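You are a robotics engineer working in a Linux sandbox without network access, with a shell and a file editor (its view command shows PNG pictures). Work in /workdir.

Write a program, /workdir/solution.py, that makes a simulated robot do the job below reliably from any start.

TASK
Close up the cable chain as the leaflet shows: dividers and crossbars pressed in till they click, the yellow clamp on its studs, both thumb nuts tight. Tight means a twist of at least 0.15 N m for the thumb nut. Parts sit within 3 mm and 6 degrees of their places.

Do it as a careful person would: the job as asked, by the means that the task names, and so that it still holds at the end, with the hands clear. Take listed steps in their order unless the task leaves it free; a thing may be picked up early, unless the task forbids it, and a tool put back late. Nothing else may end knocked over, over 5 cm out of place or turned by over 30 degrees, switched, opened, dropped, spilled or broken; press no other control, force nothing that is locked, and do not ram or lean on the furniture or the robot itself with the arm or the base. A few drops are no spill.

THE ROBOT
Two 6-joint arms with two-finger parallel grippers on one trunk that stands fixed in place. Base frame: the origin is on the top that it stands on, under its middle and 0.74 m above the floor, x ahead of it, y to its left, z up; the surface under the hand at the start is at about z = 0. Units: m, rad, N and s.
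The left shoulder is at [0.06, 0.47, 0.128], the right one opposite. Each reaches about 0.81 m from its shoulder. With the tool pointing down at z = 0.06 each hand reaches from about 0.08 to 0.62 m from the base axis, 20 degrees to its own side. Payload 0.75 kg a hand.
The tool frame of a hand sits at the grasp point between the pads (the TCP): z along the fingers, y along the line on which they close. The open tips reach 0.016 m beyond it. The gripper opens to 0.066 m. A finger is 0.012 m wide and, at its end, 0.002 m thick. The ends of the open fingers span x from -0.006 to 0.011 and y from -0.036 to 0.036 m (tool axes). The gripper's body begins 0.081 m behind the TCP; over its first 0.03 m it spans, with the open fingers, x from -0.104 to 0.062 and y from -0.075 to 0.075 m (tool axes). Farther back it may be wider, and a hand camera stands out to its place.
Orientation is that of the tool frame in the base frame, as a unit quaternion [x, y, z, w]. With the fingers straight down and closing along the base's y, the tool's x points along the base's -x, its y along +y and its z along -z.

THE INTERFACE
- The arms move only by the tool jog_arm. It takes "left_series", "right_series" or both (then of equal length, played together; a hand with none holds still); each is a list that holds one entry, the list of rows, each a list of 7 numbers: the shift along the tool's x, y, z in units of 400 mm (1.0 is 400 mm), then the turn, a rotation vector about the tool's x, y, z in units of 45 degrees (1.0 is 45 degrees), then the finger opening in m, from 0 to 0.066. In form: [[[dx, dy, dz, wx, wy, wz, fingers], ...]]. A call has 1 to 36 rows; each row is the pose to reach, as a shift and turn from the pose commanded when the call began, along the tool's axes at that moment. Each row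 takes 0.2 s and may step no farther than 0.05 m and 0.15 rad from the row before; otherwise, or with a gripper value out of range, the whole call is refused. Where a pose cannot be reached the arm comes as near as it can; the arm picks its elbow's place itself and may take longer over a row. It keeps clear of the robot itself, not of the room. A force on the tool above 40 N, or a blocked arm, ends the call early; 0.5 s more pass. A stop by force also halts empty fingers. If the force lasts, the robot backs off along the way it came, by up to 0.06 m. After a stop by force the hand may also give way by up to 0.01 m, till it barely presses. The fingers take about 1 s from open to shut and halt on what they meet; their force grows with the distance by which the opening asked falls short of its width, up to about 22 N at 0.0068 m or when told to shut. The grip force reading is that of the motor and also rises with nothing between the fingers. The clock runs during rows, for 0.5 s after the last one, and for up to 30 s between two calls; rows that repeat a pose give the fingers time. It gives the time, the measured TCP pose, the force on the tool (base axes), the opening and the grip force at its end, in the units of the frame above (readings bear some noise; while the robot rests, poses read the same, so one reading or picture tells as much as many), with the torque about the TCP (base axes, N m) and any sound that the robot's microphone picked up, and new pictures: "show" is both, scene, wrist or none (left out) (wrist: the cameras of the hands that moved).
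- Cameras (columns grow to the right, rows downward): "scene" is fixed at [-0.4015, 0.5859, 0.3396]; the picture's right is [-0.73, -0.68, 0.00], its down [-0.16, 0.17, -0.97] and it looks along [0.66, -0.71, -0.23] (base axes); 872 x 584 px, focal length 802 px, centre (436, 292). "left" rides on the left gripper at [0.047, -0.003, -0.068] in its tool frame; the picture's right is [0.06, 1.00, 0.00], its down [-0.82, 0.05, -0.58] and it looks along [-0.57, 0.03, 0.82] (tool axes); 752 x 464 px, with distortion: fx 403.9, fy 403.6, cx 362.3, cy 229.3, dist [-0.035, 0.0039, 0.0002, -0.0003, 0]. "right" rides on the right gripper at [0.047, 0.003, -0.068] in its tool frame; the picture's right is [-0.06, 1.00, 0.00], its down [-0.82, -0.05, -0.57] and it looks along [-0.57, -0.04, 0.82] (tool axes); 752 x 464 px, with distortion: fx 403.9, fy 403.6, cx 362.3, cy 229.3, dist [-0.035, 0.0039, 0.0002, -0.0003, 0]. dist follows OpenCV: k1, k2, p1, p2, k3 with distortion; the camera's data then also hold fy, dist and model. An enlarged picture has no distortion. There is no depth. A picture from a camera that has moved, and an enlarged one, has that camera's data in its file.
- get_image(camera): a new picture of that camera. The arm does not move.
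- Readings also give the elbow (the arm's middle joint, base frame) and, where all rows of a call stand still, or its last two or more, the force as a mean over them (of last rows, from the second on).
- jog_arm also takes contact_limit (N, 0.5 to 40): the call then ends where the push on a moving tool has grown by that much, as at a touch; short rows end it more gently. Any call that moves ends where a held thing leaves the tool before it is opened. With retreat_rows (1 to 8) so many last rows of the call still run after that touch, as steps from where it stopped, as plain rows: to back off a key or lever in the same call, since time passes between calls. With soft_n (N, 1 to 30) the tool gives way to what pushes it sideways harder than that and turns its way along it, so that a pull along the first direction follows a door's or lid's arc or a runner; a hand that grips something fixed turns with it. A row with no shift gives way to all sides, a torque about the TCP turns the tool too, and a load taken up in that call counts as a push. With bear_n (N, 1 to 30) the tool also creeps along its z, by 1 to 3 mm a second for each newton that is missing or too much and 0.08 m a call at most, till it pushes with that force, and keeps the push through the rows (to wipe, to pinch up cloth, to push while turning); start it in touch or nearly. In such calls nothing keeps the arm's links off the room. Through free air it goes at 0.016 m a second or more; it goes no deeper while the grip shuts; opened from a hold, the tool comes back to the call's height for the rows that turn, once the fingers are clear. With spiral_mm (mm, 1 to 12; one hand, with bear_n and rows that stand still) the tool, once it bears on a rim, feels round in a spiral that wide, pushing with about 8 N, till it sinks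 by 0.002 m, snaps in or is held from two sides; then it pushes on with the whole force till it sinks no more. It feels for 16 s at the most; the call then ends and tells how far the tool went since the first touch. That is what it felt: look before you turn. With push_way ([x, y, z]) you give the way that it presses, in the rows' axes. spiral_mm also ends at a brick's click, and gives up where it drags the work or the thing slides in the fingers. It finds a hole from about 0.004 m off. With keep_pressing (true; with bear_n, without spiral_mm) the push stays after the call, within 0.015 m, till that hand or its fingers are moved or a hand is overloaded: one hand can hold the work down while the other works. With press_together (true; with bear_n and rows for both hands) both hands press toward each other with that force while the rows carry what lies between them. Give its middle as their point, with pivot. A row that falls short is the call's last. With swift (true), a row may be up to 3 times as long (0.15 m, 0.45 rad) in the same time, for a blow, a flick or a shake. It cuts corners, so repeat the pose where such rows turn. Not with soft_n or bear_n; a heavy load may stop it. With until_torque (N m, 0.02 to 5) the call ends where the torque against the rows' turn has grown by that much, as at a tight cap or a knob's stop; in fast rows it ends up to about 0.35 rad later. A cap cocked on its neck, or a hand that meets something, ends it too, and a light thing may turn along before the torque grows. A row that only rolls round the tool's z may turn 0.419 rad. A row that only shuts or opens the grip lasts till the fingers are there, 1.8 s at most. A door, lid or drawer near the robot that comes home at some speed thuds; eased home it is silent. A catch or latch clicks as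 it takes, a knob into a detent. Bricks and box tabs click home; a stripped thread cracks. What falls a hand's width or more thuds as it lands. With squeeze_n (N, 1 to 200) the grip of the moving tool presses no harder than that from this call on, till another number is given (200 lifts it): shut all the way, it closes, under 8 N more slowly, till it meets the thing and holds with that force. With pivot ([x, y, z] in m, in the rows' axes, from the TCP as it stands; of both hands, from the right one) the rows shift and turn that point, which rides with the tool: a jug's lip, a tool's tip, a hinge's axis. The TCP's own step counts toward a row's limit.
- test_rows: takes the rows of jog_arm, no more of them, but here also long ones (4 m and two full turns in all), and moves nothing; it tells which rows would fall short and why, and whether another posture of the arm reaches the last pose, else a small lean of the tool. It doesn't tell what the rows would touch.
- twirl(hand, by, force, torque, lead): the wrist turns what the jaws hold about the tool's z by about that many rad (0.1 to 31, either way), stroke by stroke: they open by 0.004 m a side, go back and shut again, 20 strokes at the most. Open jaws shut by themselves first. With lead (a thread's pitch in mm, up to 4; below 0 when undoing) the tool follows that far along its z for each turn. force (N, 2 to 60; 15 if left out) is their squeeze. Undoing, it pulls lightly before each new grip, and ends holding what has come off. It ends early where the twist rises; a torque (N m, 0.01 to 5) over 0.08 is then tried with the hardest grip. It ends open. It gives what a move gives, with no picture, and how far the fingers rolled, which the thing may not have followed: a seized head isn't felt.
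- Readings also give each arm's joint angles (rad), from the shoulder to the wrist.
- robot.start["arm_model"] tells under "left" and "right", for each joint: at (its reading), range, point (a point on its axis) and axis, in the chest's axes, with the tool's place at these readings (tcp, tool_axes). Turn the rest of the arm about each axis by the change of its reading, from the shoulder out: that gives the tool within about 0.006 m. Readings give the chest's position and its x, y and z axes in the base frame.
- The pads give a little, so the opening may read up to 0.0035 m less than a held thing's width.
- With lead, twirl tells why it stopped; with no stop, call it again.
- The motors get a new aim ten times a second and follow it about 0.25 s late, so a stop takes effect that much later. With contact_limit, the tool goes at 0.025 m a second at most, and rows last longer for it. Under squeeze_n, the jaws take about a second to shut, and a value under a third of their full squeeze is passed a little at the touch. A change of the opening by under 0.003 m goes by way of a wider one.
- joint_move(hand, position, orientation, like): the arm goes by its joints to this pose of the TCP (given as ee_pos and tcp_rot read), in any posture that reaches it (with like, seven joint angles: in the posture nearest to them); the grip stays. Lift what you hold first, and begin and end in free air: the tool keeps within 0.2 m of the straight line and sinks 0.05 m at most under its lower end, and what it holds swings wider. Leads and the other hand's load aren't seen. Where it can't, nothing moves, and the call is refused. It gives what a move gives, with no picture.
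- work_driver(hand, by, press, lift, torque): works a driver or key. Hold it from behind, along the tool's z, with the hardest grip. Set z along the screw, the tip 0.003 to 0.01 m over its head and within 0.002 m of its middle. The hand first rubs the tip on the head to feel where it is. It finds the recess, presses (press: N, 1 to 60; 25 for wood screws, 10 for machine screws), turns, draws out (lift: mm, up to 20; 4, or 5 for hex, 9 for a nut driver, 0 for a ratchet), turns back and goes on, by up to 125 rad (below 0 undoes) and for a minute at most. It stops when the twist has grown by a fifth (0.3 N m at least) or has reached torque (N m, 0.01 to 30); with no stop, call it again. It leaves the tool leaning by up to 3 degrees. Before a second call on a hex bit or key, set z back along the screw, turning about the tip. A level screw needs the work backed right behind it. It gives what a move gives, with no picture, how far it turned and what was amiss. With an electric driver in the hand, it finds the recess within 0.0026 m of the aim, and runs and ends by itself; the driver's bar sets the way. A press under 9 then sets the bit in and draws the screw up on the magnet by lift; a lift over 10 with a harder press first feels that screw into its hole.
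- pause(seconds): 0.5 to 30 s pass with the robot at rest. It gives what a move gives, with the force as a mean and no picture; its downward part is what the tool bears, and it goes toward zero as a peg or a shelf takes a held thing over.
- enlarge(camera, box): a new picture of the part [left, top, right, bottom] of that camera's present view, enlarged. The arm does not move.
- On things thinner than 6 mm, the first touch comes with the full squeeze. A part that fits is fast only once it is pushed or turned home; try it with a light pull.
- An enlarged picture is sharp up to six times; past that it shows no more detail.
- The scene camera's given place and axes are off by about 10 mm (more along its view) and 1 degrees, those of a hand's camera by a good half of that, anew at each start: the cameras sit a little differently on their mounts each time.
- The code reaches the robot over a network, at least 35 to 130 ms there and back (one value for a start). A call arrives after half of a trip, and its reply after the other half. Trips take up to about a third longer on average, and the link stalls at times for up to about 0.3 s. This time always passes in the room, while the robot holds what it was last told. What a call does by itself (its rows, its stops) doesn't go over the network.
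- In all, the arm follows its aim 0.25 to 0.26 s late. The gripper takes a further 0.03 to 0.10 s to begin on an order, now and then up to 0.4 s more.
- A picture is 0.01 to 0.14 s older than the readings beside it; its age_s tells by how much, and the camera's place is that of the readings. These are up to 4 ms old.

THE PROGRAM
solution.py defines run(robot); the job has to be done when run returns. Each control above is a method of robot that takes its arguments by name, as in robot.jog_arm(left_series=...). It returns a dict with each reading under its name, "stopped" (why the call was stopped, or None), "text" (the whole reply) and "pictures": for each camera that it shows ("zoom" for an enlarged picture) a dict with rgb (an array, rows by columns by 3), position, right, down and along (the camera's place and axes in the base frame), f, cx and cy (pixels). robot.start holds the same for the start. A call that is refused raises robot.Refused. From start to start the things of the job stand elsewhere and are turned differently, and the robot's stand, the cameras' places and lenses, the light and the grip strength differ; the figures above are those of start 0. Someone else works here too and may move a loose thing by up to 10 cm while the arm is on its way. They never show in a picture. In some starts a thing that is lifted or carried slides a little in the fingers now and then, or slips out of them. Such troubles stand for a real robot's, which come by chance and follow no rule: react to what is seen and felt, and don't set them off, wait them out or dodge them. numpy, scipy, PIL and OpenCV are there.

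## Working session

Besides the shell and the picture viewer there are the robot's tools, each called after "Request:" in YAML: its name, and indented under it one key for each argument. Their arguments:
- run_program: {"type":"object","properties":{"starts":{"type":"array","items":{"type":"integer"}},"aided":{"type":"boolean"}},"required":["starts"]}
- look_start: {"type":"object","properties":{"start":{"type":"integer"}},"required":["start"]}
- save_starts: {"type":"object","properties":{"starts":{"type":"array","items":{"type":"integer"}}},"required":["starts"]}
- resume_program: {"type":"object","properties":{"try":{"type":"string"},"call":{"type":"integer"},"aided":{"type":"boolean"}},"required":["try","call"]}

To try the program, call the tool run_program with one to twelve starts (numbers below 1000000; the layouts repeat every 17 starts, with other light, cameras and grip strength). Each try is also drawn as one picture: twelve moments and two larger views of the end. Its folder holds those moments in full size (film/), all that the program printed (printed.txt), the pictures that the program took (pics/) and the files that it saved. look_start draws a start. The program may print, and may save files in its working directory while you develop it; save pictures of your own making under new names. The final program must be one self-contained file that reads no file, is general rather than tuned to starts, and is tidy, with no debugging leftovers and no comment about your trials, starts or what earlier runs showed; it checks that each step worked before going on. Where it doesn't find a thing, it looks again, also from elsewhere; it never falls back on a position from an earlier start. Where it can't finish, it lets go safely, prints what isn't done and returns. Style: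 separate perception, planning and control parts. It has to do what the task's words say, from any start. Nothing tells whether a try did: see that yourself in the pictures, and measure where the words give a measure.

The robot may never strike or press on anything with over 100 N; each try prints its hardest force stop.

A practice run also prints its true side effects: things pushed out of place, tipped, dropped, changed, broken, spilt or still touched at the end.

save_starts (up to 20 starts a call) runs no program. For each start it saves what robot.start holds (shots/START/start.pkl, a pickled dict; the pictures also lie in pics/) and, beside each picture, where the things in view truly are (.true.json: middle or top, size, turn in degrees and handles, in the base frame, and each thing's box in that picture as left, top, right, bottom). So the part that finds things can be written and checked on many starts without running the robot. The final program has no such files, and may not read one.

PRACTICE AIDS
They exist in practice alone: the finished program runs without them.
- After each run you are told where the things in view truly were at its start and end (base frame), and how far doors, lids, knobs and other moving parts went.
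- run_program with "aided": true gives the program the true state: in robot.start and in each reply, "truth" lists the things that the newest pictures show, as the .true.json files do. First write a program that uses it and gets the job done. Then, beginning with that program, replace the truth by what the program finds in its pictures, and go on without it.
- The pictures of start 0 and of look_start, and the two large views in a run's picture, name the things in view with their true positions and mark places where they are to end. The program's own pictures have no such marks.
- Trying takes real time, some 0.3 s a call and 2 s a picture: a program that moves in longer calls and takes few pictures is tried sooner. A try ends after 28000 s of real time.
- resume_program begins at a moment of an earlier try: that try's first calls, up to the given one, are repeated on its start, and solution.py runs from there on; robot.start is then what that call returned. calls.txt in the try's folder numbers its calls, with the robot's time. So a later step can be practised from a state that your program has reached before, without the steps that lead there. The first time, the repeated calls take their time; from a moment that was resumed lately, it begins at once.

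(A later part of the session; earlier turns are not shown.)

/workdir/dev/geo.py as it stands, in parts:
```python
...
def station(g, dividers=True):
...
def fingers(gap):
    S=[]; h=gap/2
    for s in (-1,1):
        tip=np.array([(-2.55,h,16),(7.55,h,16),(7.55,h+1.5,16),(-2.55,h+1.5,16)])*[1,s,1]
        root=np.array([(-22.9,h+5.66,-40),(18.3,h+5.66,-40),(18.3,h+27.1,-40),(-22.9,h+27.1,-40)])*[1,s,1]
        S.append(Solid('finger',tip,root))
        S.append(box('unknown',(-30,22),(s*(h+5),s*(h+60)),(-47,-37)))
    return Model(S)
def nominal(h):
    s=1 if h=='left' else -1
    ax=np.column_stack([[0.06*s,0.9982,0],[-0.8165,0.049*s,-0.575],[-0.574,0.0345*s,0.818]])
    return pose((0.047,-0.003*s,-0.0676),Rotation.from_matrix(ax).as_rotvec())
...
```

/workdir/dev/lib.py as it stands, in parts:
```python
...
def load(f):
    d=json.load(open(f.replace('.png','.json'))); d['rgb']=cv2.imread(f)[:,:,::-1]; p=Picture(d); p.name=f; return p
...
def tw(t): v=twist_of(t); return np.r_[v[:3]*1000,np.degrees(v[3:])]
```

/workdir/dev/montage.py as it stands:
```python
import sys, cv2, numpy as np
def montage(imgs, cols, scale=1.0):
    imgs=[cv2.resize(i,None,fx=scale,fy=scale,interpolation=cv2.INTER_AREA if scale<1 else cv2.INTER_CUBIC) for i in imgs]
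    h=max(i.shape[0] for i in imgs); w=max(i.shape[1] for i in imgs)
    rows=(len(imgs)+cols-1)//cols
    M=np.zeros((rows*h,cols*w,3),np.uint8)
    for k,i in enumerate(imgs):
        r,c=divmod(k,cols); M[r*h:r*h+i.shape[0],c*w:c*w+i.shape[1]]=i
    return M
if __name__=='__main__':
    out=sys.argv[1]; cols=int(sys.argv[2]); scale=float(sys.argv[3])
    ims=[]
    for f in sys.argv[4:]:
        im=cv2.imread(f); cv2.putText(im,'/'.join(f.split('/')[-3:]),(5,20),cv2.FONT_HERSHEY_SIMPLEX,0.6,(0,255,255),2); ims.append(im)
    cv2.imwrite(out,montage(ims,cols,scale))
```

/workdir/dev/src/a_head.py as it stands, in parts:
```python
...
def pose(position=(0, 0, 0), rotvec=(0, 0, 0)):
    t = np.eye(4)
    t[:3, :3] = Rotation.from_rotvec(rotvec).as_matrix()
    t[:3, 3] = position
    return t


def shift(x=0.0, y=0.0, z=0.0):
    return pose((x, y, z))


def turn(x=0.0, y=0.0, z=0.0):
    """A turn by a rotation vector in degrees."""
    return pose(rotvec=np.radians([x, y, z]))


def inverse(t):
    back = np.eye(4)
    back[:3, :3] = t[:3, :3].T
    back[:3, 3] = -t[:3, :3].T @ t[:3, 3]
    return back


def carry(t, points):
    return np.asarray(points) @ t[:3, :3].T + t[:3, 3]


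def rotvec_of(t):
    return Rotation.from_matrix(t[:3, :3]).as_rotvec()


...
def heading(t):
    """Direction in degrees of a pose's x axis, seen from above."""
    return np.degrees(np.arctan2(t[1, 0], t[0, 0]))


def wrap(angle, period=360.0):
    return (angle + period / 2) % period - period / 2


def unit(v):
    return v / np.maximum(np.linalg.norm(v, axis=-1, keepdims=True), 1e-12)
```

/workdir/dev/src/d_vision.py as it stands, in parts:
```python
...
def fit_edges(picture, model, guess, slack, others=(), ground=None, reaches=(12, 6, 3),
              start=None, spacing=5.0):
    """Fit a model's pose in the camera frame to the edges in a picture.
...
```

Request:
run_program:
  starts: [4]
  aided: true

```text
start 4: the program ran to its end; ended at 70 s after 61 calls; force stops 0; side effects: none; picture: runs/008_start4/film.png
truly, at the start (base frame, m): hose clamp middle [0.427, -0.059, 0.009], turned 0.0 degrees; hose divider middle [0.205, 0.135, 0.026], turned 0.0 degrees; hose divider middle [0.205, 0.091, 0.026], turned 0.0 degrees; hose divider middle [0.205, 0.047, 0.026], turned 0.0 degrees; hose divider middle [0.205, 0.003, 0.026], turned 0.0 degrees; hose divider middle [0.205, -0.041, 0.026], turned 0.0 degrees; hose divider middle [0.205, -0.085, 0.026], turned 0.0 degrees; crossbar middle [0.126, 0.343, 0.004], turned 11.0 degrees; crossbar middle [0.259, 0.356, 0.012], turned 0.0 degrees; crossbar middle [0.306, 0.356, 0.012], turned -2.0 degrees; crossbar middle [0.352, 0.358, 0.012], turned -1.0 degrees; crossbar middle [0.476, 0.34, 0.004], turned -10.0 degrees; thumb nut middle [0.292, -0.293, 0.008], turned -153.0 degrees; thumb nut middle [0.118, -0.039, 0.008], turned -16.0 degrees; cable chain leaflet middle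 [0.591, -0.024, 0.133], turned -90.0 degrees
truly, at the end (base frame, m): hose clamp middle [0.427, -0.059, 0.009], turned 0.0 degrees; hose divider middle [0.205, 0.135, 0.026], turned 0.0 degrees; hose divider middle [0.205, 0.091, 0.026], turned 0.0 degrees; hose divider middle [0.205, 0.047, 0.026], turned 0.0 degrees; hose divider middle [0.205, 0.003, 0.026], turned 0.0 degrees; hose divider middle [0.205, -0.041, 0.026], turned 0.0 degrees; hose divider middle [0.205, -0.085, 0.026], turned 0.0 degrees; crossbar middle [0.126, 0.343, 0.004], turned 11.0 degrees; crossbar middle [0.259, 0.356, 0.012], turned 0.0 degrees; crossbar middle [0.306, 0.356, 0.012], turned -2.0 degrees; crossbar middle [0.352, 0.358, 0.012], turned -1.0 degrees; crossbar middle [0.476, 0.34, 0.004], turned -10.0 degrees; thumb nut middle [0.292, -0.293, 0.008], turned -153.0 degrees; thumb nut middle [0.118, -0.039, 0.008], turned -16.0 degrees; cable chain leaflet middle [0.591, -0.024, 0.133], turned -90.0 degrees
  0.2 -9.1] [1.05 0.89 0.16] [-3.0, 3.4, -2.2] [0.96, 0.574, 0.0, 1.223, 0.002, 1.37, 2.531] 34.6
s [0, 0, -1.5] [-2.8  0.2 -9.1] [1.05 0.89 0.16] [-0.6, 0.8, 0.2] [0.958, 0.574, 0.0, 1.223, 0.002, 1.37, 2.531] 35.3
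s [0, 0, -1.5] [-2.5 -0.1 -9. ] [0.97 0.81 0.16] [1.3, -1.6, -0.4] [0.958, 0.574, 0.0, 1.222, 0.002, 1.368, 2.531] 36.1
s [0, 0, -1.5] [-2.1 -0.6 -9. ] [0.81 0.65 0.16] [3.2, -6.8, 2.1] [0.958, 0.572, 0.0, 1.223, 0.002, 1.363, 2.531] 36.9
s [0, 0, -1.5] [-1.7 -1.1 -9.1] [0.73 0.57 0.16] [2.5, -3.7, 1.6] [0.958, 0.572, 0.0, 1.223, 0.002, 1.36, 2.531] 37.6
s [0, 0, -1.5] [ -1.6  -1.  -10.1] [0.65 0.49 0.16] [3.5, -4.4, 2.0] [0.958, 0.572, 0.0, 1.227, 0.002, 1.354, 2.531] 38.4
s [0, 0, -1.5] [ -1.7  -1.  -11.2] [0.65 0.49 0.16] [1.9, -3.5, 1.9] [0.958, 0.572, 0.0, 1.23, 0.002, 1.351, 2.531] 39.2
s [0, 0, -1.5] [ -1.6  -1.2 -11.8] [0.49 0.49 0.16] [2.3, -4.3, 2.8] [0.958, 0.572, 0.0, 1.232, 0.002, 1.347, 2.531] 39.9
s [0, 0, 1.5] [ -1.5  -1.  -11.9] [0.49 0.49 0.16] [1.3, -3.4, 1.2] [0.958, 0.572, 0.0, 1.232, 0.002, 1.347, 2.531] 40.7
s [0, 0, 1.5] [ -1.5  -1.  -12. ] [0.49 0.49 0.16] [0.0, 0.0, 0.0] [0.958, 0.572, 0.0, 1.232, 0.002, 1.347, 2.531] 41.5
s [0, 0, 1.5] [ -1.9  -0.2 -11.9] [0.73 0.57 0.16] [-1.5, 2.3, -1.7] [0.958, 0.572, 0.0, 1.232, 0.002, 1.351, 2.531] 42.2
s [0, 0, 1.5] [ -2.7   0.6 -11.8] [0.97 0.81 0.16] [-3.7, 5.5, -2.4] [0.958, 0.572, 0.0, 1.232, 0.002, 1.358, 2.531] 43.0
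dither [0, 0, 0] 8 [ -1.5   0.4 -10.4] [0.89 0.73 0.16] [-0.8, 0.5, -0.3] [0.956, 0.572, 0.0, 1.229, 0.002, 1.358, 2.527] 45.8
dither [1, 0, 0] 8 [-0.5  0.5 -9.8] [0.73 0.57 0.16] [-0.6, 1.8, -0.8] [0.955, 0.572, 0.0, 1.227, 0.002, 1.358, 2.525] 48.6
dither [1, 0, 0] 8 [ 0.8 -0.8 -7.6] [0.49 0.49 0.08] [-0.2, -0.8, 0.7] [0.955, 0.572, 0.0, 1.218, 0.002, 1.361, 2.525] 51.4
dither [-1, 0, 0] 8 [ -1.1   1.1 -10.7] [0.89 0.73 0.16] [-4.5, 6.0, -2.6] [0.955, 0.572, 0.0, 1.229, 0.002, 1.358, 2.525] 54.2
dither [0, 1, 0] 8 [ -0.5   0.9 -10.2] [0.81 0.65 0.16] [-0.8, 2.5, -1.1] [0.955, 0.572, 0.0, 1.227, 0.002, 1.358, 2.525] 56.9
dither [0, -1, 0] 8 [-0.1 -0.3 -8.7] [0.65 0.49 0.16] [1.8, -1.6, 0.9] [0.955, 0.572, 0.0, 1.222, 0.002, 1.36, 2.525] 59.7
dither [0, 0, 1] 8 [-0.3  0.  -8.4] [0.73 0.57 0.16] [2.4, -3.8, 1.3] [0.955, 0.572, 0.0, 1.222, 0.002, 1.363, 2.525] 62.5
pause (array([-0.4,  0.2, -8.6]), array([0.8104, 0.6483, 0.1621]))
pause (array([-0.5,  0.5, -8.6]), array([0.8104, 0.6483, 0.1621]))
pause (array([-0.5,  0.6, -8.7]), array([0.8104, 0.6483, 0.1621]))
```

```bash
cd /workdir; cat $(ls -d runs/*_start4 | tail -1)/printed.txt | tr -s ' '
```

```text
s [1.5, 0, 0] [ 0. -0.4 -0.5] [-0.16 0. 0. ] [-3.1, 3.0, 1.1] [0.955, 0.555, 0.0, 1.227, 0.003, 1.356, 2.525] 6.9
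s [1.5, 0, 0] [ 0.3 -0.5 -2.1] [-0.08 0.08 0.08] [-6.3, 7.4, -0.4] [0.955, 0.559, 0.0, 1.227, 0.003, 1.356, 2.525] 7.7
s [1.5, 0, 0] [ 1.2 -0.7 -3.6] [0.08 0.24 0.16] [-7.0, 9.9, -2.0] [0.953, 0.565, 0.0, 1.22, 0.003, 1.361, 2.524] 8.4
s [1.5, 0, 0] [ 2.2 -1.1 -3.5] [0.08 0.24 0.16] [-7.8, 10.7, -1.9] [0.951, 0.569, 0.0, 1.213, 0.003, 1.363, 2.522] 9.2
s [-1.5, 0, 0] [ 2.6 -1. -3.5] [0.08 0.24 0.16] [-2.5, 4.0, -0.1] [0.951, 0.569, 0.0, 1.213, 0.003, 1.365, 2.522] 10.0
s [-1.5, 0, 0] [ 2.5 -0.9 -3.6] [0.08 0.24 0.16] [2.0, -1.1, 2.7] [0.951, 0.569, 0.0, 1.213, 0.003, 1.365, 2.522] 10.7
s [-1.5, 0, 0] [ 2. 0.2 -4.8] [0.24 0.41 0.16] [3.8, -4.0, 2.8] [0.951, 0.569, 0.0, 1.216, 0.003, 1.363, 2.522] 11.5
s [-1.5, 0, 0] [ 0.3 0.4 -6.3] [0.49 0.49 0.16] [4.7, -5.1, 1.5] [0.953, 0.569, 0.0, 1.222, 0.003, 1.363, 2.524] 12.3
s [-1.5, 0, 0] [-1.8 1. -9.1] [0.73 0.73 0.16] [4.2, -6.5, 2.1] [0.956, 0.569, 0.0, 1.23, 0.003, 1.358, 2.527] 13.0
s [-1.5, 0, 0] [ -2.7 1.1 -10.3] [0.81 0.81 0.16] [5.5, -5.9, 2.0] [0.956, 0.569, 0.0, 1.236, 0.003, 1.358, 2.527] 13.8
s [-1.5, 0, 0] [ -4.6 1.2 -11.8] [0.97 0.97 0.16] [5.4, -6.8, 0.9] [0.96, 0.569, 0.0, 1.241, 0.003, 1.356, 2.531] 14.6
s [-1.5, 0, 0] [ -5.8 0.7 -12.3] [1.05 0.89 0.16] [4.4, -7.3, 1.7] [0.963, 0.569, 0.0, 1.243, 0.003, 1.354, 2.534] 15.3
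s [1.5, 0, 0] [ -5.9 0.6 -12.3] [1.05 0.89 0.16] [1.6, -2.0, 0.7] [0.963, 0.569, 0.0, 1.243, 0.002, 1.353, 2.534] 16.1
s [1.5, 0, 0] [ -5.9 0.6 -12.2] [1.05 0.89 0.16] [-2.2, 2.8, -2.2] [0.963, 0.567, 0.0, 1.243, 0.002, 1.354, 2.534] 16.9
s [1.5, 0, 0] [ -5.4 0.1 -11.4] [0.97 0.81 0.16] [-3.7, 5.5, -3.6] [0.963, 0.567, 0.0, 1.241, 0.002, 1.354, 2.534] 17.6
s [1.5, 0, 0] [ -4.1 0. -10.1] [0.81 0.65 0.16] [-5.1, 5.9, -2.8] [0.96, 0.567, 0.0, 1.236, 0.002, 1.356, 2.532] 18.4
s [0, 1.5, 0] [ -3.4 0.6 -10. ] [0.81 0.65 0.16] [-0.3, -0.4, -1.5] [0.958, 0.567, 0.0, 1.236, 0.002, 1.356, 2.531] 19.2
s [0, 1.5, 0] [-2.4 1.2 -9.9] [0.81 0.65 0.16] [4.2, -5.7, 1.5] [0.956, 0.567, 0.0, 1.236, 0.002, 1.356, 2.527] 19.9
s [0, 1.5, 0] [ -3. 3.1 -12.1] [1.05 0.89 0.16] [4.6, -7.6, 1.3] [0.956, 0.567, 0.0, 1.243, 0.002, 1.354, 2.527] 20.7
s [0, 1.5, 0] [ -3. 4.7 -14.2] [1.3 0.97 0.16] [5.9, -9.8, 0.6] [0.955, 0.567, 0.0, 1.251, 0.002, 1.351, 2.525] 21.5
s [0, -1.5, 0] [ -3. 5.1 -14.5] [1.3 1.13 0.16] [2.3, -2.8, -0.8] [0.953, 0.567, 0.0, 1.253, 0.002, 1.351, 2.524] 22.2
s [0, -1.5, 0] [ -2.9 5.1 -14.3] [1.3 0.97 0.16] [-3.1, 4.0, -2.0] [0.953, 0.567, 0.0, 1.251, 0.002, 1.351, 2.524] 23.1
s [0, -1.5, 0] [ -1.9 3.3 -12.1] [0.97 0.81 0.16] [-3.1, 4.8, -2.5] [0.953, 0.567, 0.0, 1.244, 0.002, 1.351, 2.524] 23.8
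s [0, -1.5, 0] [ -1.2 2.6 -10.1] [0.81 0.65 0.16] [-4.1, 6.8, -1.8] [0.953, 0.567, 0.0, 1.237, 0.002, 1.354, 2.524] 24.6
s [0, -1.5, 0] [-0.5 0.3 -7.1] [0.49 0.49 0.16] [-4.5, 7.7, -3.3] [0.955, 0.567, 0.0, 1.227, 0.002, 1.36, 2.525] 25.3
s [0, -1.5, 0] [-0.7 -1.3 -5.2] [0.24 0.41 0.16] [-5.5, 8.9, -1.3] [0.956, 0.567, 0.0, 1.22, 0.002, 1.361, 2.527] 26.1
s [0, -1.5, 0] [-0.6 -3. -3. ] [0.08 0.24 0.16] [-7.3, 10.4, -1.9] [0.958, 0.567, 0.0, 1.213, 0.002, 1.365, 2.529] 26.9
s [0, -1.5, 0] [-0.6 -4.7 -3.3] [0.08 0.24 0.16] [-6.0, 9.2, -1.5] [0.96, 0.574, 0.0, 1.203, 0.002, 1.368, 2.531] 27.6
s [0, 1.5, 0] [-0.6 -4.8 -3.3] [0.08 0.24 0.16] [0.3, 0.0, 2.4] [0.96, 0.574, 0.0, 1.203, 0.002, 1.368, 2.532] 28.4
s [0, 1.5, 0] [-1.2 -3.6 -5.3] [0.41 0.41 0.16] [3.3, -4.0, 3.2] [0.96, 0.574, 0.0, 1.208, 0.002, 1.368, 2.532] 29.2
s [0, 1.5, 0] [-1.7 -2.9 -6. ] [0.49 0.49 0.16] [3.0, -4.6, 1.9] [0.96, 0.574, 0.0, 1.211, 0.002, 1.367, 2.532] 30.0
s [0, 1.5, 0] [-2.5 -0.8 -9.7] [0.81 0.65 0.16] [4.9, -6.9, 1.3] [0.96, 0.574, 0.0, 1.223, 0.002, 1.361, 2.531] 30.7
s [0, 0, 1.5] [-2.5 -0.6 -9.8] [0.89 0.73 0.16] [-2.0, 1.3, -2.2] [0.96, 0.574, 0.0, 1.225, 0.002, 1.361, 2.531] 31.5
s [0, 0, 1.5] [-2.5 -0.5 -9.7] [0.89 0.73 0.16] [-1.4, 1.2, -2.5] [0.96, 0.574, 0.0, 1.225, 0.002, 1.363, 2.531] 32.3
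s [0, 0, 1.5] [-2.9 0. -9.5] [1.05 0.89 0.16] [-2.8, 2.5, -3.1] [0.96, 0.574, 0.0, 1.223, 0.002, 1.367, 2.531] 33.0
s [0, 0, 1.5] [-3. 0.2 -9.3] [1.22 0.89 0.16] [-1.8, 1.0, -3.1] [0.96, 0.574, 0.0, 1.223, 0.002, 1.368, 2.531] 33.8
s [0, 0, -1.5] [-2.9 0.2 -9.1] [1.05 0.89 0.16] [-3.0, 3.4, -2.2] [0.96, 0.574, 0.0, 1.223, 0.002, 1.37, 2.531] 34.6
s [0, 0, -1.5] [-2.8 0.2 -9.1] [1.05 0.89 0.16] [-0.6, 0.8, 0.2] [0.958, 0.574, 0.0, 1.223, 0.002, 1.37, 2.531] 35.3
s [0, 0, -1.5] [-2.5 -0.1 -9. ] [0.97 0.81 0.16] [1.3, -1.6, -0.4] [0.958, 0.574, 0.0, 1.222, 0.002, 1.368, 2.531] 36.1
s [0, 0, -1.5] [-2.1 -0.6 -9. ] [0.81 0.65 0.16] [3.2, -6.8, 2.1] [0.958, 0.572, 0.0, 1.223, 0.002, 1.363, 2.531] 36.9
s [0, 0, -1.5] [-1.7 -1.1 -9.1] [0.73 0.57 0.16] [2.5, -3.7, 1.6] [0.958, 0.572, 0.0, 1.223, 0.002, 1.36, 2.531] 37.6
s [0, 0, -1.5] [ -1.6 -1. -10.1] [0.65 0.49 0.16] [3.5, -4.4, 2.0] [0.958, 0.572, 0.0, 1.227, 0.002, 1.354, 2.531] 38.4
s [0, 0, -1.5] [ -1.7 -1. -11.2] [0.65 0.49 0.16] [1.9, -3.5, 1.9] [0.958, 0.572, 0.0, 1.23, 0.002, 1.351, 2.531] 39.2
s [0, 0, -1.5] [ -1.6 -1.2 -11.8] [0.49 0.49 0.16] [2.3, -4.3, 2.8] [0.958, 0.572, 0.0, 1.232, 0.002, 1.347, 2.531] 39.9
s [0, 0, 1.5] [ -1.5 -1. -11.9] [0.49 0.49 0.16] [1.3, -3.4, 1.2] [0.958, 0.572, 0.0, 1.232, 0.002, 1.347, 2.531] 40.7
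s [0, 0, 1.5] [ -1.5 -1. -12. ] [0.49 0.49 0.16] [0.0, 0.0, 0.0] [0.958, 0.572, 0.0, 1.232, 0.002, 1.347, 2.531] 41.5
s [0, 0, 1.5] [ -1.9 -0.2 -11.9] [0.73 0.57 0.16] [-1.5, 2.3, -1.7] [0.958, 0.572, 0.0, 1.232, 0.002, 1.351, 2.531] 42.2
s [0, 0, 1.5] [ -2.7 0.6 -11.8] [0.97 0.81 0.16] [-3.7, 5.5, -2.4] [0.958, 0.572, 0.0, 1.232, 0.002, 1.358, 2.531] 43.0
dither [0, 0, 0] 8 [ -1.5 0.4 -10.4] [0.89 0.73 0.16] [-0.8, 0.5, -0.3] [0.956, 0.572, 0.0, 1.229, 0.002, 1.358, 2.527] 45.8
dither [1, 0, 0] 8 [-0.5 0.5 -9.8] [0.73 0.57 0.16] [-0.6, 1.8, -0.8] [0.955, 0.572, 0.0, 1.227, 0.002, 1.358, 2.525] 48.6
dither [1, 0, 0] 8 [ 0.8 -0.8 -7.6] [0.49 0.49 0.08] [-0.2, -0.8, 0.7] [0.955, 0.572, 0.0, 1.218, 0.002, 1.361, 2.525] 51.4
dither [-1, 0, 0] 8 [ -1.1 1.1 -10.7] [0.89 0.73 0.16] [-4.5, 6.0, -2.6] [0.955, 0.572, 0.0, 1.229, 0.002, 1.358, 2.525] 54.2
dither [0, 1, 0] 8 [ -0.5 0.9 -10.2] [0.81 0.65 0.16] [-0.8, 2.5, -1.1] [0.955, 0.572, 0.0, 1.227, 0.002, 1.358, 2.525] 56.9
dither [0, -1, 0] 8 [-0.1 -0.3 -8.7] [0.65 0.49 0.16] [1.8, -1.6, 0.9] [0.955, 0.572, 0.0, 1.222, 0.002, 1.36, 2.525] 59.7
dither [0, 0, 1] 8 [-0.3 0. -8.4] [0.73 0.57 0.16] [2.4, -3.8, 1.3] [0.955, 0.572, 0.0, 1.222, 0.002, 1.363, 2.525] 62.5
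pause (array([-0.4, 0.2, -8.6]), array([0.8104, 0.6483, 0.1621]))
pause (array([-0.5, 0.5, -8.6]), array([0.8104, 0.6483, 0.1621]))
pause (array([-0.5, 0.6, -8.7]), array([0.8104, 0.6483, 0.1621]))
```

```bash
cd /workdir/dev; cat > kin0.py <<'EOF'
from lib import *
np.set_printoptions(precision=4,suppress=True,linewidth=220)
J6=[0,1,3,4,5,6]
class Kin:
    def __init__(s,st,h):
        m=st['arm_model'][h]; s.at=np.array(m['at'])[J6]; s.pt=np.array(m['point'])[J6]+st['chest position']; s.ax=unit(np.array(m['axis'])[J6])
        s.tool=pose(np.array(m['tcp'])+st['chest position'],Rotation.from_matrix(np.array(m['tool_axes']).T).as_rotvec())
    def fk(s,q):
        T=np.eye(4); P=[];A=[]
        for k in range(6):
            P.append(carry(T,s.pt[k])); A.append(T[:3,:3]@s.ax[k])
            T=T@shift(*s.pt[k])@pose(rotvec=s.ax[k]*(q[k]-s.at[k]))@shift(*-s.pt[k])
        T=T@s.tool; A=np.array(A); J=np.vstack([np.cross(A,T[:3,3]-np.array(P)).T,A.T]); return T,J
    def ik(s,T,q):
        q=q.copy()
        for _ in range(30):
            F,J=s.fk(q); e=np.r_[T[:3,3]-F[:3,3],rotvec_of(T@inverse(F))]; d=np.linalg.solve(J,e); q+=d/max(1,np.abs(d).max()/0.3)
        return q
def rd(r,h): return pose(r[h+'_ee_pos'],Rotation.from_quat(r[h+'_tcp_rot']).as_rotvec())
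if __name__=='__main__':
  st=pickle.load(open('../shots/4/start.pkl','rb'))
  import matplotlib; matplotlib.use('Agg'); import matplotlib.pyplot as plt
EOF
cat > t4.py <<'EOF'
from kin0 import *
st=pickle.load(open('../shots/4/start.pkl','rb'))
for run,h in (('008','left'),('005','left'),('005','right')):
    log=pickle.load(open(f'../runs/{run}_start4/log.pkl','rb')); K=Kin(st,h)
    C=pose(np.round(st[h+'_ee_pos'],4),(0,np.pi,0)); U=[];TAU=[];E=[]
    for n,name,kw,r in log:
        if h+'_series' not in kw: continue
        row=np.array(kw[h+'_series'][0][-1]); C=C@pose(row[:3]*0.4,row[3:6]*np.pi/4)
        q=np.array(r[h+'_joint angles'])[J6]; F,J=K.fk(q); R=rd(r,h); E.append(tw(inverse(R)@F))
        u=np.linalg.solve(J,np.r_[C[:3,3]-R[:3,3],rotvec_of(C@inverse(R))])
        U.append(u); TAU.append(J.T@np.r_[r[h+'_wrist_force'],r[h+'_moment']])
    U=np.array(U);TAU=np.array(TAU)
    print(run,h,'fk err',np.mean(E,0).round(2),np.std(E,0).round(2))
    for j in range(6):
        a=np.polyfit(U[:,j],TAU[:,j],1); print(j,'k',a.round(2),'res',np.std(TAU[:,j]-np.polyval(a,U[:,j])).round(3),'u range',U[:,j].min().round(4),U[:,j].max().round(4),'tau range',TAU[:,j].min().round(2),TAU[:,j].max().round(2))
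    if run=='005' and h=='left': print(np.c_[U*1000,TAU].round(2)[::2])
EOF
python3 t4.py; python3 -c "import matplotlib; print(matplotlib.__version__)"
```

```text
008 left fk err [ 0.08 -0.18 -0.24  0.01  0.02  0.04] [0.29 0.27 0.43 0.05 0.07 0.06]
0 k [-57.49  -0.08] res 0.233 u range -0.0057 0.0038 tau range -0.54 0.59
1 k [-1.81  0.03] res 1.054 u range -0.0205 0.0134 tau range -1.71 1.89
2 k [-329.99    1.29] res 0.82 u range -0.0074 0.0124 tau range -3.07 3.77
3 k [32.86 -0.04] res 0.107 u range 0.0 0.0041 tau range -0.24 0.31
4 k [254.8    2.84] res 0.657 u range -0.0174 -0.005 tau range -2.06 2.38
5 k [-6.01  0.02] res 0.019 u range -0.0034 0.0064 tau range -0.05 0.06
005 left fk err [-0.06 -0.04 -0.24  0.03 -0.01 -0.01] [0.29 0.23 0.29 0.05 0.07 0.05]
0 k [-18.63   0.04] res 0.362 u range -0.0057 0.0096 tau range -0.43 1.08
1 k [-30.4   -0.06] res 0.955 u range -0.0386 0.0166 tau range -1.64 2.42
2 k [-251.86    1.2 ] res 1.507 u range -0.0086 0.0152 tau range -3.23 3.22
3 k [10.96 -0.04] res 0.111 u range -0.0123 0.0115 tau range -0.27 0.22
4 k [111.52   1.19] res 1.265 u range -0.0201 -0.0001 tau range -2.37 2.22
5 k [-1.19  0.01] res 0.03 u range -0.013 0.0146 tau range -0.06 0.06
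[[ -4.02   9.18  14.97   1.92 -20.1   -2.18   0.31  -1.64  -1.35   0.22  -0.11   0.01]
 [ -5.67  16.64   4.     6.41 -15.49  -1.59   0.08  -1.57  -1.18   0.07  -0.01   0.04]
 [  3.24 -30.18  10.45  -2.97 -11.93   9.99  -0.23  -0.03  -3.23  -0.1   -2.37  -0.02]
 [  4.32   5.88   2.38  -5.3  -11.29   3.25  -0.42   0.81   3.22  -0.13   2.2    0.01]
 [ -0.34   5.48   8.07   2.64 -14.29  -4.4   -0.08   0.55   1.73  -0.01   1.04   0.02]
 [ -5.27   6.25  13.86   4.66 -17.68 -12.99   0.26  -1.36  -1.28   0.15  -0.23   0.03]
 [ -1.32 -14.24  -7.55   1.89  -2.24   3.39  -0.01   1.71   1.92   0.05   0.6    0.02]
 [  3.54 -20.72  11.73 -12.3  -17.83  14.59   0.96   0.14  -2.66  -0.25  -1.55   0.06]
 [ -5.52  12.61  -8.59  11.45  -0.14  -4.67   0.42   0.89   3.21   0.11   2.08   0.02]
 [  0.87 -25.78  10.74   5.58 -16.16  -3.21  -0.05  -0.13  -3.13  -0.    -1.94  -0.03]
 [ -5.49 -22.54   6.99   6.07 -10.28 -11.11   0.03   0.04  -2.99   0.04  -2.08   0.05]
 [  2.53 -15.63   3.26  -5.64 -10.88  11.07   0.02   1.27   1.19  -0.07  -0.38  -0.02]]
005 right fk err [-0.15 -0.09 -0.09  0.02 -0.02  0.02] [0.17 0.33 0.31 0.07 0.07 0.06]
0 k [-27.83   0.03] res 0.234 u range -0.0043 0.0073 tau range -0.58 0.51
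1 k [-23.47   0.72] res 0.954 u range -0.0321 0.0133 tau range -1.53 2.05
2 k [-204.02    1.71] res 1.236 u range -0.0103 0.0176 tau range -2.5 4.26
3 k [17.12  0.06] res 0.104 u range -0.0179 0.0021 tau range -0.32 0.2
4 k [14.7   1.31] res 1.267 u range -0.0202 -0.001 tau range -1.77 2.95
5 k [-2.02  0.02] res 0.022 u range -0.0039 0.0228 tau range -0.06 0.06Traceback (most recent call last):
  File "<string>", line 1, in <module>
    import matplotlib; print(matplotlib.__version__)
    ^^^^^^^^^^^^^^^^^
ModuleNotFoundError: No module named 'matplotlib'
```

```bash
cd /workdir/dev; cat > t4.py <<'EOF'
from kin0 import *
st=pickle.load(open('../shots/4/start.pkl','rb'))
for run,h in (('008','left'),):
    log=pickle.load(open(f'../runs/{run}_start4/log.pkl','rb')); K=Kin(st,h)
    C=pose(np.round(st[h+'_ee_pos'],4),(0,np.pi,0)); U=[];FM=[];Q=[]
    for n,name,kw,r in log:
        if h+'_series' not in kw: continue
        row=np.array(kw[h+'_series'][0][-1]); C=C@pose(row[:3]*0.4,row[3:6]*np.pi/4)
        q=np.array(r[h+'_joint angles'])[J6]; R=rd(r,h); q=K.ik(R,q); F,J=K.fk(q)
        u=np.linalg.solve(J,np.r_[C[:3,3]-R[:3,3],rotvec_of(C@inverse(R))])
        U.append(u); FM.append(np.r_[r[h+'_wrist_force'],r[h+'_moment']]); Q.append(q)
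    U=np.array(U);FM=np.array(FM);Q=np.array(Q)
    np.set_printoptions(precision=2,suppress=True,linewidth=220)
    print(np.c_[(Q-Q[1])[:,[0,1,2,4]]*1000,U[:,[0,1,2,4]]*1000,FM][:36].round(1))
    A=np.c_[U[:,[0,1,2,4]],np.ones(len(U))]; W=np.linalg.lstsq(A,FM,rcond=None)[0]; print(W, np.std(A@W-FM,0))
    print(J); print('implied tau per u',(J.T@W[:4].T))
EOF
python3 t4.py
```

```text
[[ -0.2 -10.5  -7.9  11.5   0.7   9.7   8.6 -14.8   0.2   0.    3.5   0.1   0.2  -0. ]
 [  0.    0.    0.    0.    1.1  13.4   4.9  -8.3   1.9  -1.3   3.7   0.2   0.1  -0. ]
 [  0.2   3.3  -1.2   2.2  -1.6  13.4   0.5  -8.2  -3.1   3.    1.1   0.1  -0.    0. ]
 [ -0.3   7.   -2.1   1.4  -3.5  13.   -4.2  -5.   -6.3   7.4  -0.4  -0.   -0.1   0. ]
 [ -1.8  13.7  -8.5   5.   -4.4   9.6  -3.5  -6.2  -7.    9.9  -2.   -0.2  -0.1   0. ]
 [ -3.   17.  -14.5   7.7  -5.7   9.5  -3.   -6.6  -7.8  10.7  -1.9  -0.2  -0.1   0. ]
 [ -3.7  17.6 -15.5   8.1  -2.5   5.7   3.5  -9.3  -2.5   4.   -0.1  -0.1  -0.    0. ]
 [ -3.7  17.1 -14.4   7.5  -0.1   2.9   8.  -11.    2.   -1.1   2.7   0.    0.1   0. ]
 [ -4.4  16.6  -9.4   6.9   3.    0.2   8.5 -12.8   3.8  -4.    2.8   0.2   0.2  -0. ]
 [ -1.4  16.8  -4.5   6.2   2.4  -3.1   9.  -14.3   4.7  -5.1   1.5   0.2   0.2   0. ]
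 [  0.9  17.2   4.3   2.8   2.6  -6.8   5.6 -13.1   4.2  -6.5   2.1   0.2   0.2  -0. ]
 [  2.1  17.5   8.    0.8   3.8 -10.2   7.4 -13.4   5.5  -5.9   2.    0.2   0.2  -0. ]
 [  4.8  17.4  13.3  -0.5   3.6 -13.3   7.4 -14.3   5.4  -6.8   0.9   0.2   0.1  -0. ]
 [  8.1  17.1  15.5  -2.1   2.7 -16.1  10.5 -15.    4.4  -7.3   1.7   0.2   0.2  -0. ]
 [  8.4  17.2  15.4  -2.1   0.  -13.1   5.3 -12.8   1.6  -2.    0.7   0.    0.1   0. ]
 [  8.4  17.1  15.2  -1.8  -2.5  -9.9   0.2 -10.8  -2.2   2.8  -2.2  -0.1  -0.    0. ]
 [  8.3  17.5  11.8  -0.7  -4.8  -7.1  -1.8  -9.7  -3.7   5.5  -3.6  -0.2  -0.1   0. ]
 [  6.6  16.5   9.   -0.9  -5.5  -2.9  -4.5  -7.3  -5.1   5.9  -2.8  -0.2  -0.1   0. ]
 [  4.8  16.1   9.4  -0.8  -5.4  -7.    2.9 -10.6  -0.3  -0.4  -1.5  -0.   -0.    0. ]
 [  2.4  16.3   8.7  -0.3  -4.8 -11.7  11.5 -14.3   4.2  -5.7   1.5   0.    0.1   0. ]
 [  0.8  15.6  17.4  -2.5  -4.9 -15.6  10.4 -15.3   4.6  -7.6   1.3   0.2   0.1   0. ]
 [ -0.5  15.9  24.2  -5.3  -5.3 -20.5  11.4 -15.8   5.9  -9.8   0.6   0.2   0.2   0. ]
 [ -1.9  16.2  24.8  -4.5  -2.2 -16.3   3.1 -13.3   2.3  -2.8  -0.8   0.    0.1   0. ]
 [ -1.1  15.   26.1  -6.3  -1.3 -10.6  -5.9  -8.3  -3.1   4.   -2.   -0.1  -0.    0. ]
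 [ -1.   15.9  16.9  -4.2   0.4  -6.9  -4.6  -7.1  -3.1   4.8  -2.5  -0.2  -0.2   0. ]
 [ -1.1  14.8  11.9  -2.1   2.2  -1.2  -7.4  -6.   -4.1   6.8  -1.8  -0.2  -0.1   0. ]
 [  0.   16.   -0.5   2.9   2.7   2.2  -2.9  -7.7  -4.5   7.7  -3.3  -0.2  -0.1  -0. ]
 [  1.7  15.7  -6.4   4.9   2.8   7.1  -4.8  -6.4  -5.5   8.9  -1.3  -0.2  -0.1   0. ]
 [  3.7  16.4 -15.1   8.9   2.4  11.   -4.   -7.2  -7.3  10.4  -1.9  -0.2  -0.1  -0. ]
 [  5.6  21.9 -23.6  11.9   2.2  10.2  -3.7  -6.7  -6.    9.2  -1.5  -0.2  -0.1  -0. ]
 [  5.8  22.2 -24.1  12.1   0.4   5.2   4.9 -10.3   0.3   0.    2.4   0.    0.1  -0. ]
 [  5.7  23.5 -19.5  12.5  -1.3  -0.7   8.2 -14.    3.3  -4.    3.2   0.2   0.1   0. ]
 [  5.6  22.3 -15.1  11.2  -2.9  -4.1  11.8 -16.    3.   -4.6   1.9   0.2   0.2   0.1]
 [  4.9  22.   -1.8   4.5  -3.8  -8.3   6.3 -12.6   4.9  -6.9   1.3   0.2   0.2   0. ]
 [  4.5  22.9  -3.1   6.8  -3.5 -10.6   4.6 -10.7  -2.    1.3  -2.2  -0.1  -0.    0. ]
 [  4.4  22.5  -2.7   6.8  -3.4 -11.4   1.4  -6.5  -1.4   1.2  -2.5  -0.2  -0.1   0. ]]
[[ 311.9  -233.6   146.89    8.39    8.35   -5.89]
 [-129.12  198.07   94.9     3.39    1.62   -0.46]
 [ 553.98 -776.09  318.35   13.01    5.81   -2.27]
 [  29.73  -41.36  -50.69  -26.22  -25.03   -3.64]
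 [  -2.04    3.16   -1.1    -0.31   -0.25   -0.03]] [1.33 1.89 0.82 0.08 0.04 0.02]
[[-0.41 -0.03 -0.15 -0.16 -0.12 -0.  ]
 [-0.29  0.04  0.22 -0.11  0.16 -0.  ]
 [-0.   -0.5  -0.29  0.    0.   -0.  ]
 [ 0.    0.82  0.82 -0.56  0.82  0.01]
 [ 0.    0.58  0.58  0.8   0.58 -0.01]
 [-1.    0.    0.    0.22 -0.    1.  ]]
implied tau per u [[ -54.34   -3.96   -0.1     3.44]
 [ -79.31  -32.95 -190.16  -12.78]
 [-129.65   39.21 -332.24  -34.76]
 [ -22.74   -2.46   -3.88   -6.06]
 [ -61.95   51.21 -175.53  -46.19]
 [  -5.9    -0.45   -2.18   -3.6 ]]
```

```bash
cd /workdir/dev; cat > t5.py <<'EOF'
from kin0 import *
np.set_printoptions(precision=2,suppress=True,linewidth=220)
st=pickle.load(open('../shots/4/start.pkl','rb'))
G,views=pickle.load(open('ba1.pkl','rb')); T,_=pickle.load(open('ba0.pkl','rb')); W=shift(0.355,0.025,0)
M=station(G); F=fingers(66)
# add the run with small steps
prev=None
for f in sorted(glob.glob('../runs/008_start4/pics/*left.png'))[1:]:
    p=load(f); tool=p.stated@inverse(nominal('left')); g=T['left']@inverse(tool@turn(0,0,3.3))@W
    r=fit_edges(p,M,g,[.03]*3+[.1]*3,others=[(F,T['left'])],reaches=(20,10,4,3)); views.append((f,None,r.placed))
for h in ('left','right'):
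    K=Kin(st,h); rows=[]
    for name,oth,P in views:
        if h not in name or 'zoom' in name or '023_left' in name or '037_left' in name or '033_right' in name: continue
        p=load(name); tool=p.stated@inverse(nominal(h)); true=W@inverse(P)@T[h]
        q=K.at.copy(); q[5]+=np.radians(wrap(heading(tool)-180))*(1 if h=='left' else -1); q=K.ik(tool,q); _,J=K.fk(q)
        e=np.r_[true[:3,3]-tool[:3,3],rotvec_of(true@inverse(tool))]
        rows.append((name,q,J,e,tool))
    # unknowns: 6 joint offsets, 6 mount, 3 flex
    def design(q,J,tool):
        R=tool[:3,:3]; Z=np.zeros((3,3))
        return np.c_[J,np.block([[R,Z],[Z,R]]),J[:,1]*J[2,1],J[:,2]*J[2,2]]
    w=np.array([1000]*3+[57.3*4]*3)
    A=np.vstack([design(q,J,t)*w[:,None] for n,q,J,e,t in rows]); b=np.concatenate([e*w for n,q,J,e,t in rows])
    pr=np.array([.05]*6+[.003]*3+[.01]*3+[.05]*2)
    x=np.linalg.solve(A.T@A+np.diag(1/pr**2),A.T@b); print(h,'dq deg',np.degrees(x[:6]),'mount',x[6:9]*1000,np.degrees(x[9:12]),'flex',x[12:])
    for n,q,J,e,t in rows:
        r=e-design(q,J,t)@x; print(n[8:],r[:3]*1000,np.degrees(r[3:]),'joint',np.degrees(np.linalg.solve(J,r)))
EOF
python3 t5.py
```

```text
left dq deg [ 0.19 -0.63  0.82 -0.01 -0.92 -2.99] mount [ 0.67 -0.29  1.4 ] [ 0.1  -0.07  0.12] flex [-0.    0.01]
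004_start4/pics/003_left.png [-0.53 -0.54  0.03] [ 0.07 -0.11 -0.04] joint [ 0.16  0.03 -0.05 -0.13  0.02  0.12]
004_start4/pics/006_left.png [-0.24 -0.02  1.77] [-0.15 -0.19  0.07] joint [ 0.06 -0.27  0.06 -0.08 -0.01  0.16]
004_start4/pics/008_left.png [-0.45 -0.38  0.16] [-0.08  0.12  0.07] joint [ 0.01 -0.   -0.03  0.15  0.04  0.03]
004_start4/pics/011_left.png [-0.14  0.47 -0.13] [-0.02 -0.03 -0.01] joint [-0.01 -0.13  0.25 -0.02 -0.15 -0.02]
004_start4/pics/013_left.png [0.27 0.21 0.09] [ 0.05 -0.04 -0.02] joint [-0.01  0.   -0.03 -0.07  0.04 -0.02]
004_start4/pics/015_left.png [-0.01  0.15 -0.38] [ 0.01 -0.04 -0.03] joint [ 0.01 -0.02  0.12 -0.04 -0.11 -0.01]
004_start4/pics/018_left.png [-0.35 -0.29 -0.38] [0.15 0.04 0.08] joint [ 0.07  0.15 -0.14 -0.02  0.15  0.15]
005_start4/pics/003_left.png [-0.19 -0.27  1.07] [-0.09 -0.02 -0.  ] joint [ 0.02 -0.07 -0.1   0.05  0.08  0.01]
005_start4/pics/006_left.png [0.23 0.52 0.34] [-0.04 -0.01  0.03] joint [-0.07 -0.09  0.08  0.02 -0.02 -0.04]
005_start4/pics/009_left.png [ 0.19  0.16 -0.38] [0.07 0.04 0.04] joint [-0.02  0.08 -0.04 -0.02  0.05  0.02]
005_start4/pics/014_left.png [-0.06 -0.15  0.57] [-0.06 -0.02 -0.03] joint [ 0.01 -0.04 -0.05  0.02  0.02 -0.02]
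005_start4/pics/016_left.png [-0.31  0.2   0.08] [-0.01 -0.08 -0.03] joint [ 0.04 -0.13  0.19 -0.06 -0.12  0.01]
005_start4/pics/019_left.png [ 0.47  0.38 -0.11] [-0.04  0.04 -0.  ] joint [-0.09 -0.    0.03  0.06 -0.03 -0.11]
005_start4/pics/021_left.png [ 0.31  0.29 -0.66] [-0.06  0.11 -0.09] joint [-0.1   0.02  0.1   0.12 -0.09 -0.2 ]
005_start4/pics/024_left.png [-0.18  0.29  0.15] [ 0.24 -0.06  0.09] joint [ 0.08  0.06 -0.1  -0.05  0.32  0.04]
005_start4/pics/027_left.png [-0.58 -0.2   0.04] [ 0.05 -0.03 -0.09] joint [ 0.1   0.01 -0.03 -0.05  0.05  0.  ]
005_start4/pics/029_left.png [-0.28 -0.56 -0.87] [0.26 0.04 0.05] joint [ 0.09  0.3  -0.26 -0.06  0.22  0.17]
005_start4/pics/033_left.png [ 0.15 -0.97  0.11] [-0.03 -0.01  0.04] joint [ 0.03  0.14 -0.22  0.    0.05  0.07]
008_start4/pics/004_left.png [0.14 0.17 0.29] [-0.01 -0.05 -0.02] joint [-0.01 -0.05  0.04 -0.04 -0.02 -0.02]
008_start4/pics/008_left.png [-0.08  0.19 -0.41] [-0.02 -0.02  0.01] joint [-0.   -0.05  0.16 -0.   -0.14  0.  ]
008_start4/pics/017_left.png [ 0.    0.19 -0.14] [-0.01 -0.02  0.  ] joint [-0.01 -0.04  0.09 -0.02 -0.07 -0.  ]
008_start4/pics/026_left.png [-0.01 -0.14  0.28] [-0.07 -0.04 -0.01] joint [ 0.01 -0.05  0.04  0.01 -0.07 -0.01]
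008_start4/pics/036_left.png [ 0.23  0.41 -0.2 ] [-0.01 -0.04  0.01] joint [-0.04 -0.06  0.14 -0.03 -0.11 -0.03]
008_start4/pics/045_left.png [-0.   -0.03 -0.13] [-0.02 -0.03 -0.02] joint [ 0.01 -0.02  0.05 -0.01 -0.07 -0.01]
008_start4/pics/054_left.png [ 0.06  0.05 -0.25] [-0.05 -0.04  0.  ] joint [-0.01 -0.03  0.11 -0.   -0.13 -0.01]
008_start4/pics/060_left.png [-0.    0.24 -0.24] [-0.03 -0.03 -0.02] joint [-0.01 -0.06  0.15 -0.01 -0.13 -0.03]
008_start4/pics/061_left.png [-0.1   0.24 -0.18] [-0.03  0.01  0.  ] joint [-0.02 -0.06  0.14  0.03 -0.11 -0.02]
008_start4/pics/063_left.png [-0.13  0.09 -0.01] [-0.02 -0.    0.  ] joint [ 0.   -0.04  0.08  0.01 -0.05  0.  ]
008_start4/pics/064_left.png [-0.11  0.14 -0.09] [-0.04 -0.02  0.01] joint [-0.   -0.07  0.13  0.   -0.11  0.01]
008_start4/pics/066_left.png [0.18 0.1  0.  ] [-0.   -0.03  0.01] joint [-0.01 -0.01  0.01 -0.02 -0.02  0.  ]
008_start4/pics/067_left.png [-0.03 -0.17 -0.32] [-0.01 -0.02 -0.01] joint [ 0.02  0.03  0.02 -0.01 -0.06  0.01]
008_start4/pics/069_left.png [-0.08 -0.11 -0.32] [-0.02 -0.02 -0.  ] joint [ 0.02  0.    0.06 -0.   -0.09  0.01]
right dq deg [ 1.13  0.43 -0.51 -3.07  0.01 -1.89] mount [0.91 0.56 0.28] [-0.11 -0.14 -0.08] flex [ 0.01 -0.  ]
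004_start4/pics/025_right.png [-0.46 -0.07 -0.  ] [ 0.01 -0.06  0.02] joint [ 0.07 -0.1   0.12 -0.04 -0.06  0.05]
004_start4/pics/028_right.png [0.07 0.36 0.48] [ 0.06 -0.04 -0.04] joint [ 0.02 -0.03 -0.07  0.01  0.02  0.05]
004_start4/pics/030_right.png [ 0.31 -0.46 -0.23] [-0.19 -0.07 -0.06] joint [ 0.01  0.05 -0.02 -0.21  0.05  0.16]
004_start4/pics/035_right.png [-0.42  0.14  0.09] [ 0.02 -0.07 -0.01] joint [ 0.07 -0.08  0.09 -0.03 -0.07  0.09]
004_start4/pics/038_right.png [ 0.55 -0.22 -0.01] [ 0.01 -0.04  0.01] joint [-0.05  0.02 -0.04 -0.03 -0.01 -0.06]
005_start4/pics/039_right.png [-0.65 -0.23 -0.04] [ 0.   -0.06  0.  ] joint [ 0.07 -0.14  0.18 -0.04 -0.08  0.08]
005_start4/pics/042_right.png [0.39 0.01 0.39] [ 0.01  0.06 -0.04] joint [-0.09  0.   -0.11  0.12  0.09 -0.15]
005_start4/pics/045_right.png [-0.61  0.1  -0.24] [0.01 0.03 0.  ] joint [ 0.06 -0.04  0.11  0.03 -0.05  0.04]
005_start4/pics/048_right.png [ 0.56 -0.15 -0.03] [0.06 0.13 0.  ] joint [-0.14  0.09 -0.12  0.14  0.09 -0.19]
005_start4/pics/050_right.png [-0.2   0.27 -0.01] [0.01 0.03 0.02] joint [ 0.03  0.02 -0.03  0.03  0.03  0.  ]
005_start4/pics/053_right.png [-0.46  0.24 -0.01] [-0.02  0.09 -0.01] joint [ 0.04  0.02 -0.03  0.05  0.08  0.03]
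005_start4/pics/055_right.png [ 0.4   0.73 -1.07] [-0.09  0.1   0.04] joint [ 0.02  0.26 -0.17  0.02  0.04 -0.02]
005_start4/pics/058_right.png [ 0.53 -0.02  0.78] [ 0.02 -0.17  0.07] joint [ 0.    0.03 -0.2  -0.15  0.07 -0.11]
```

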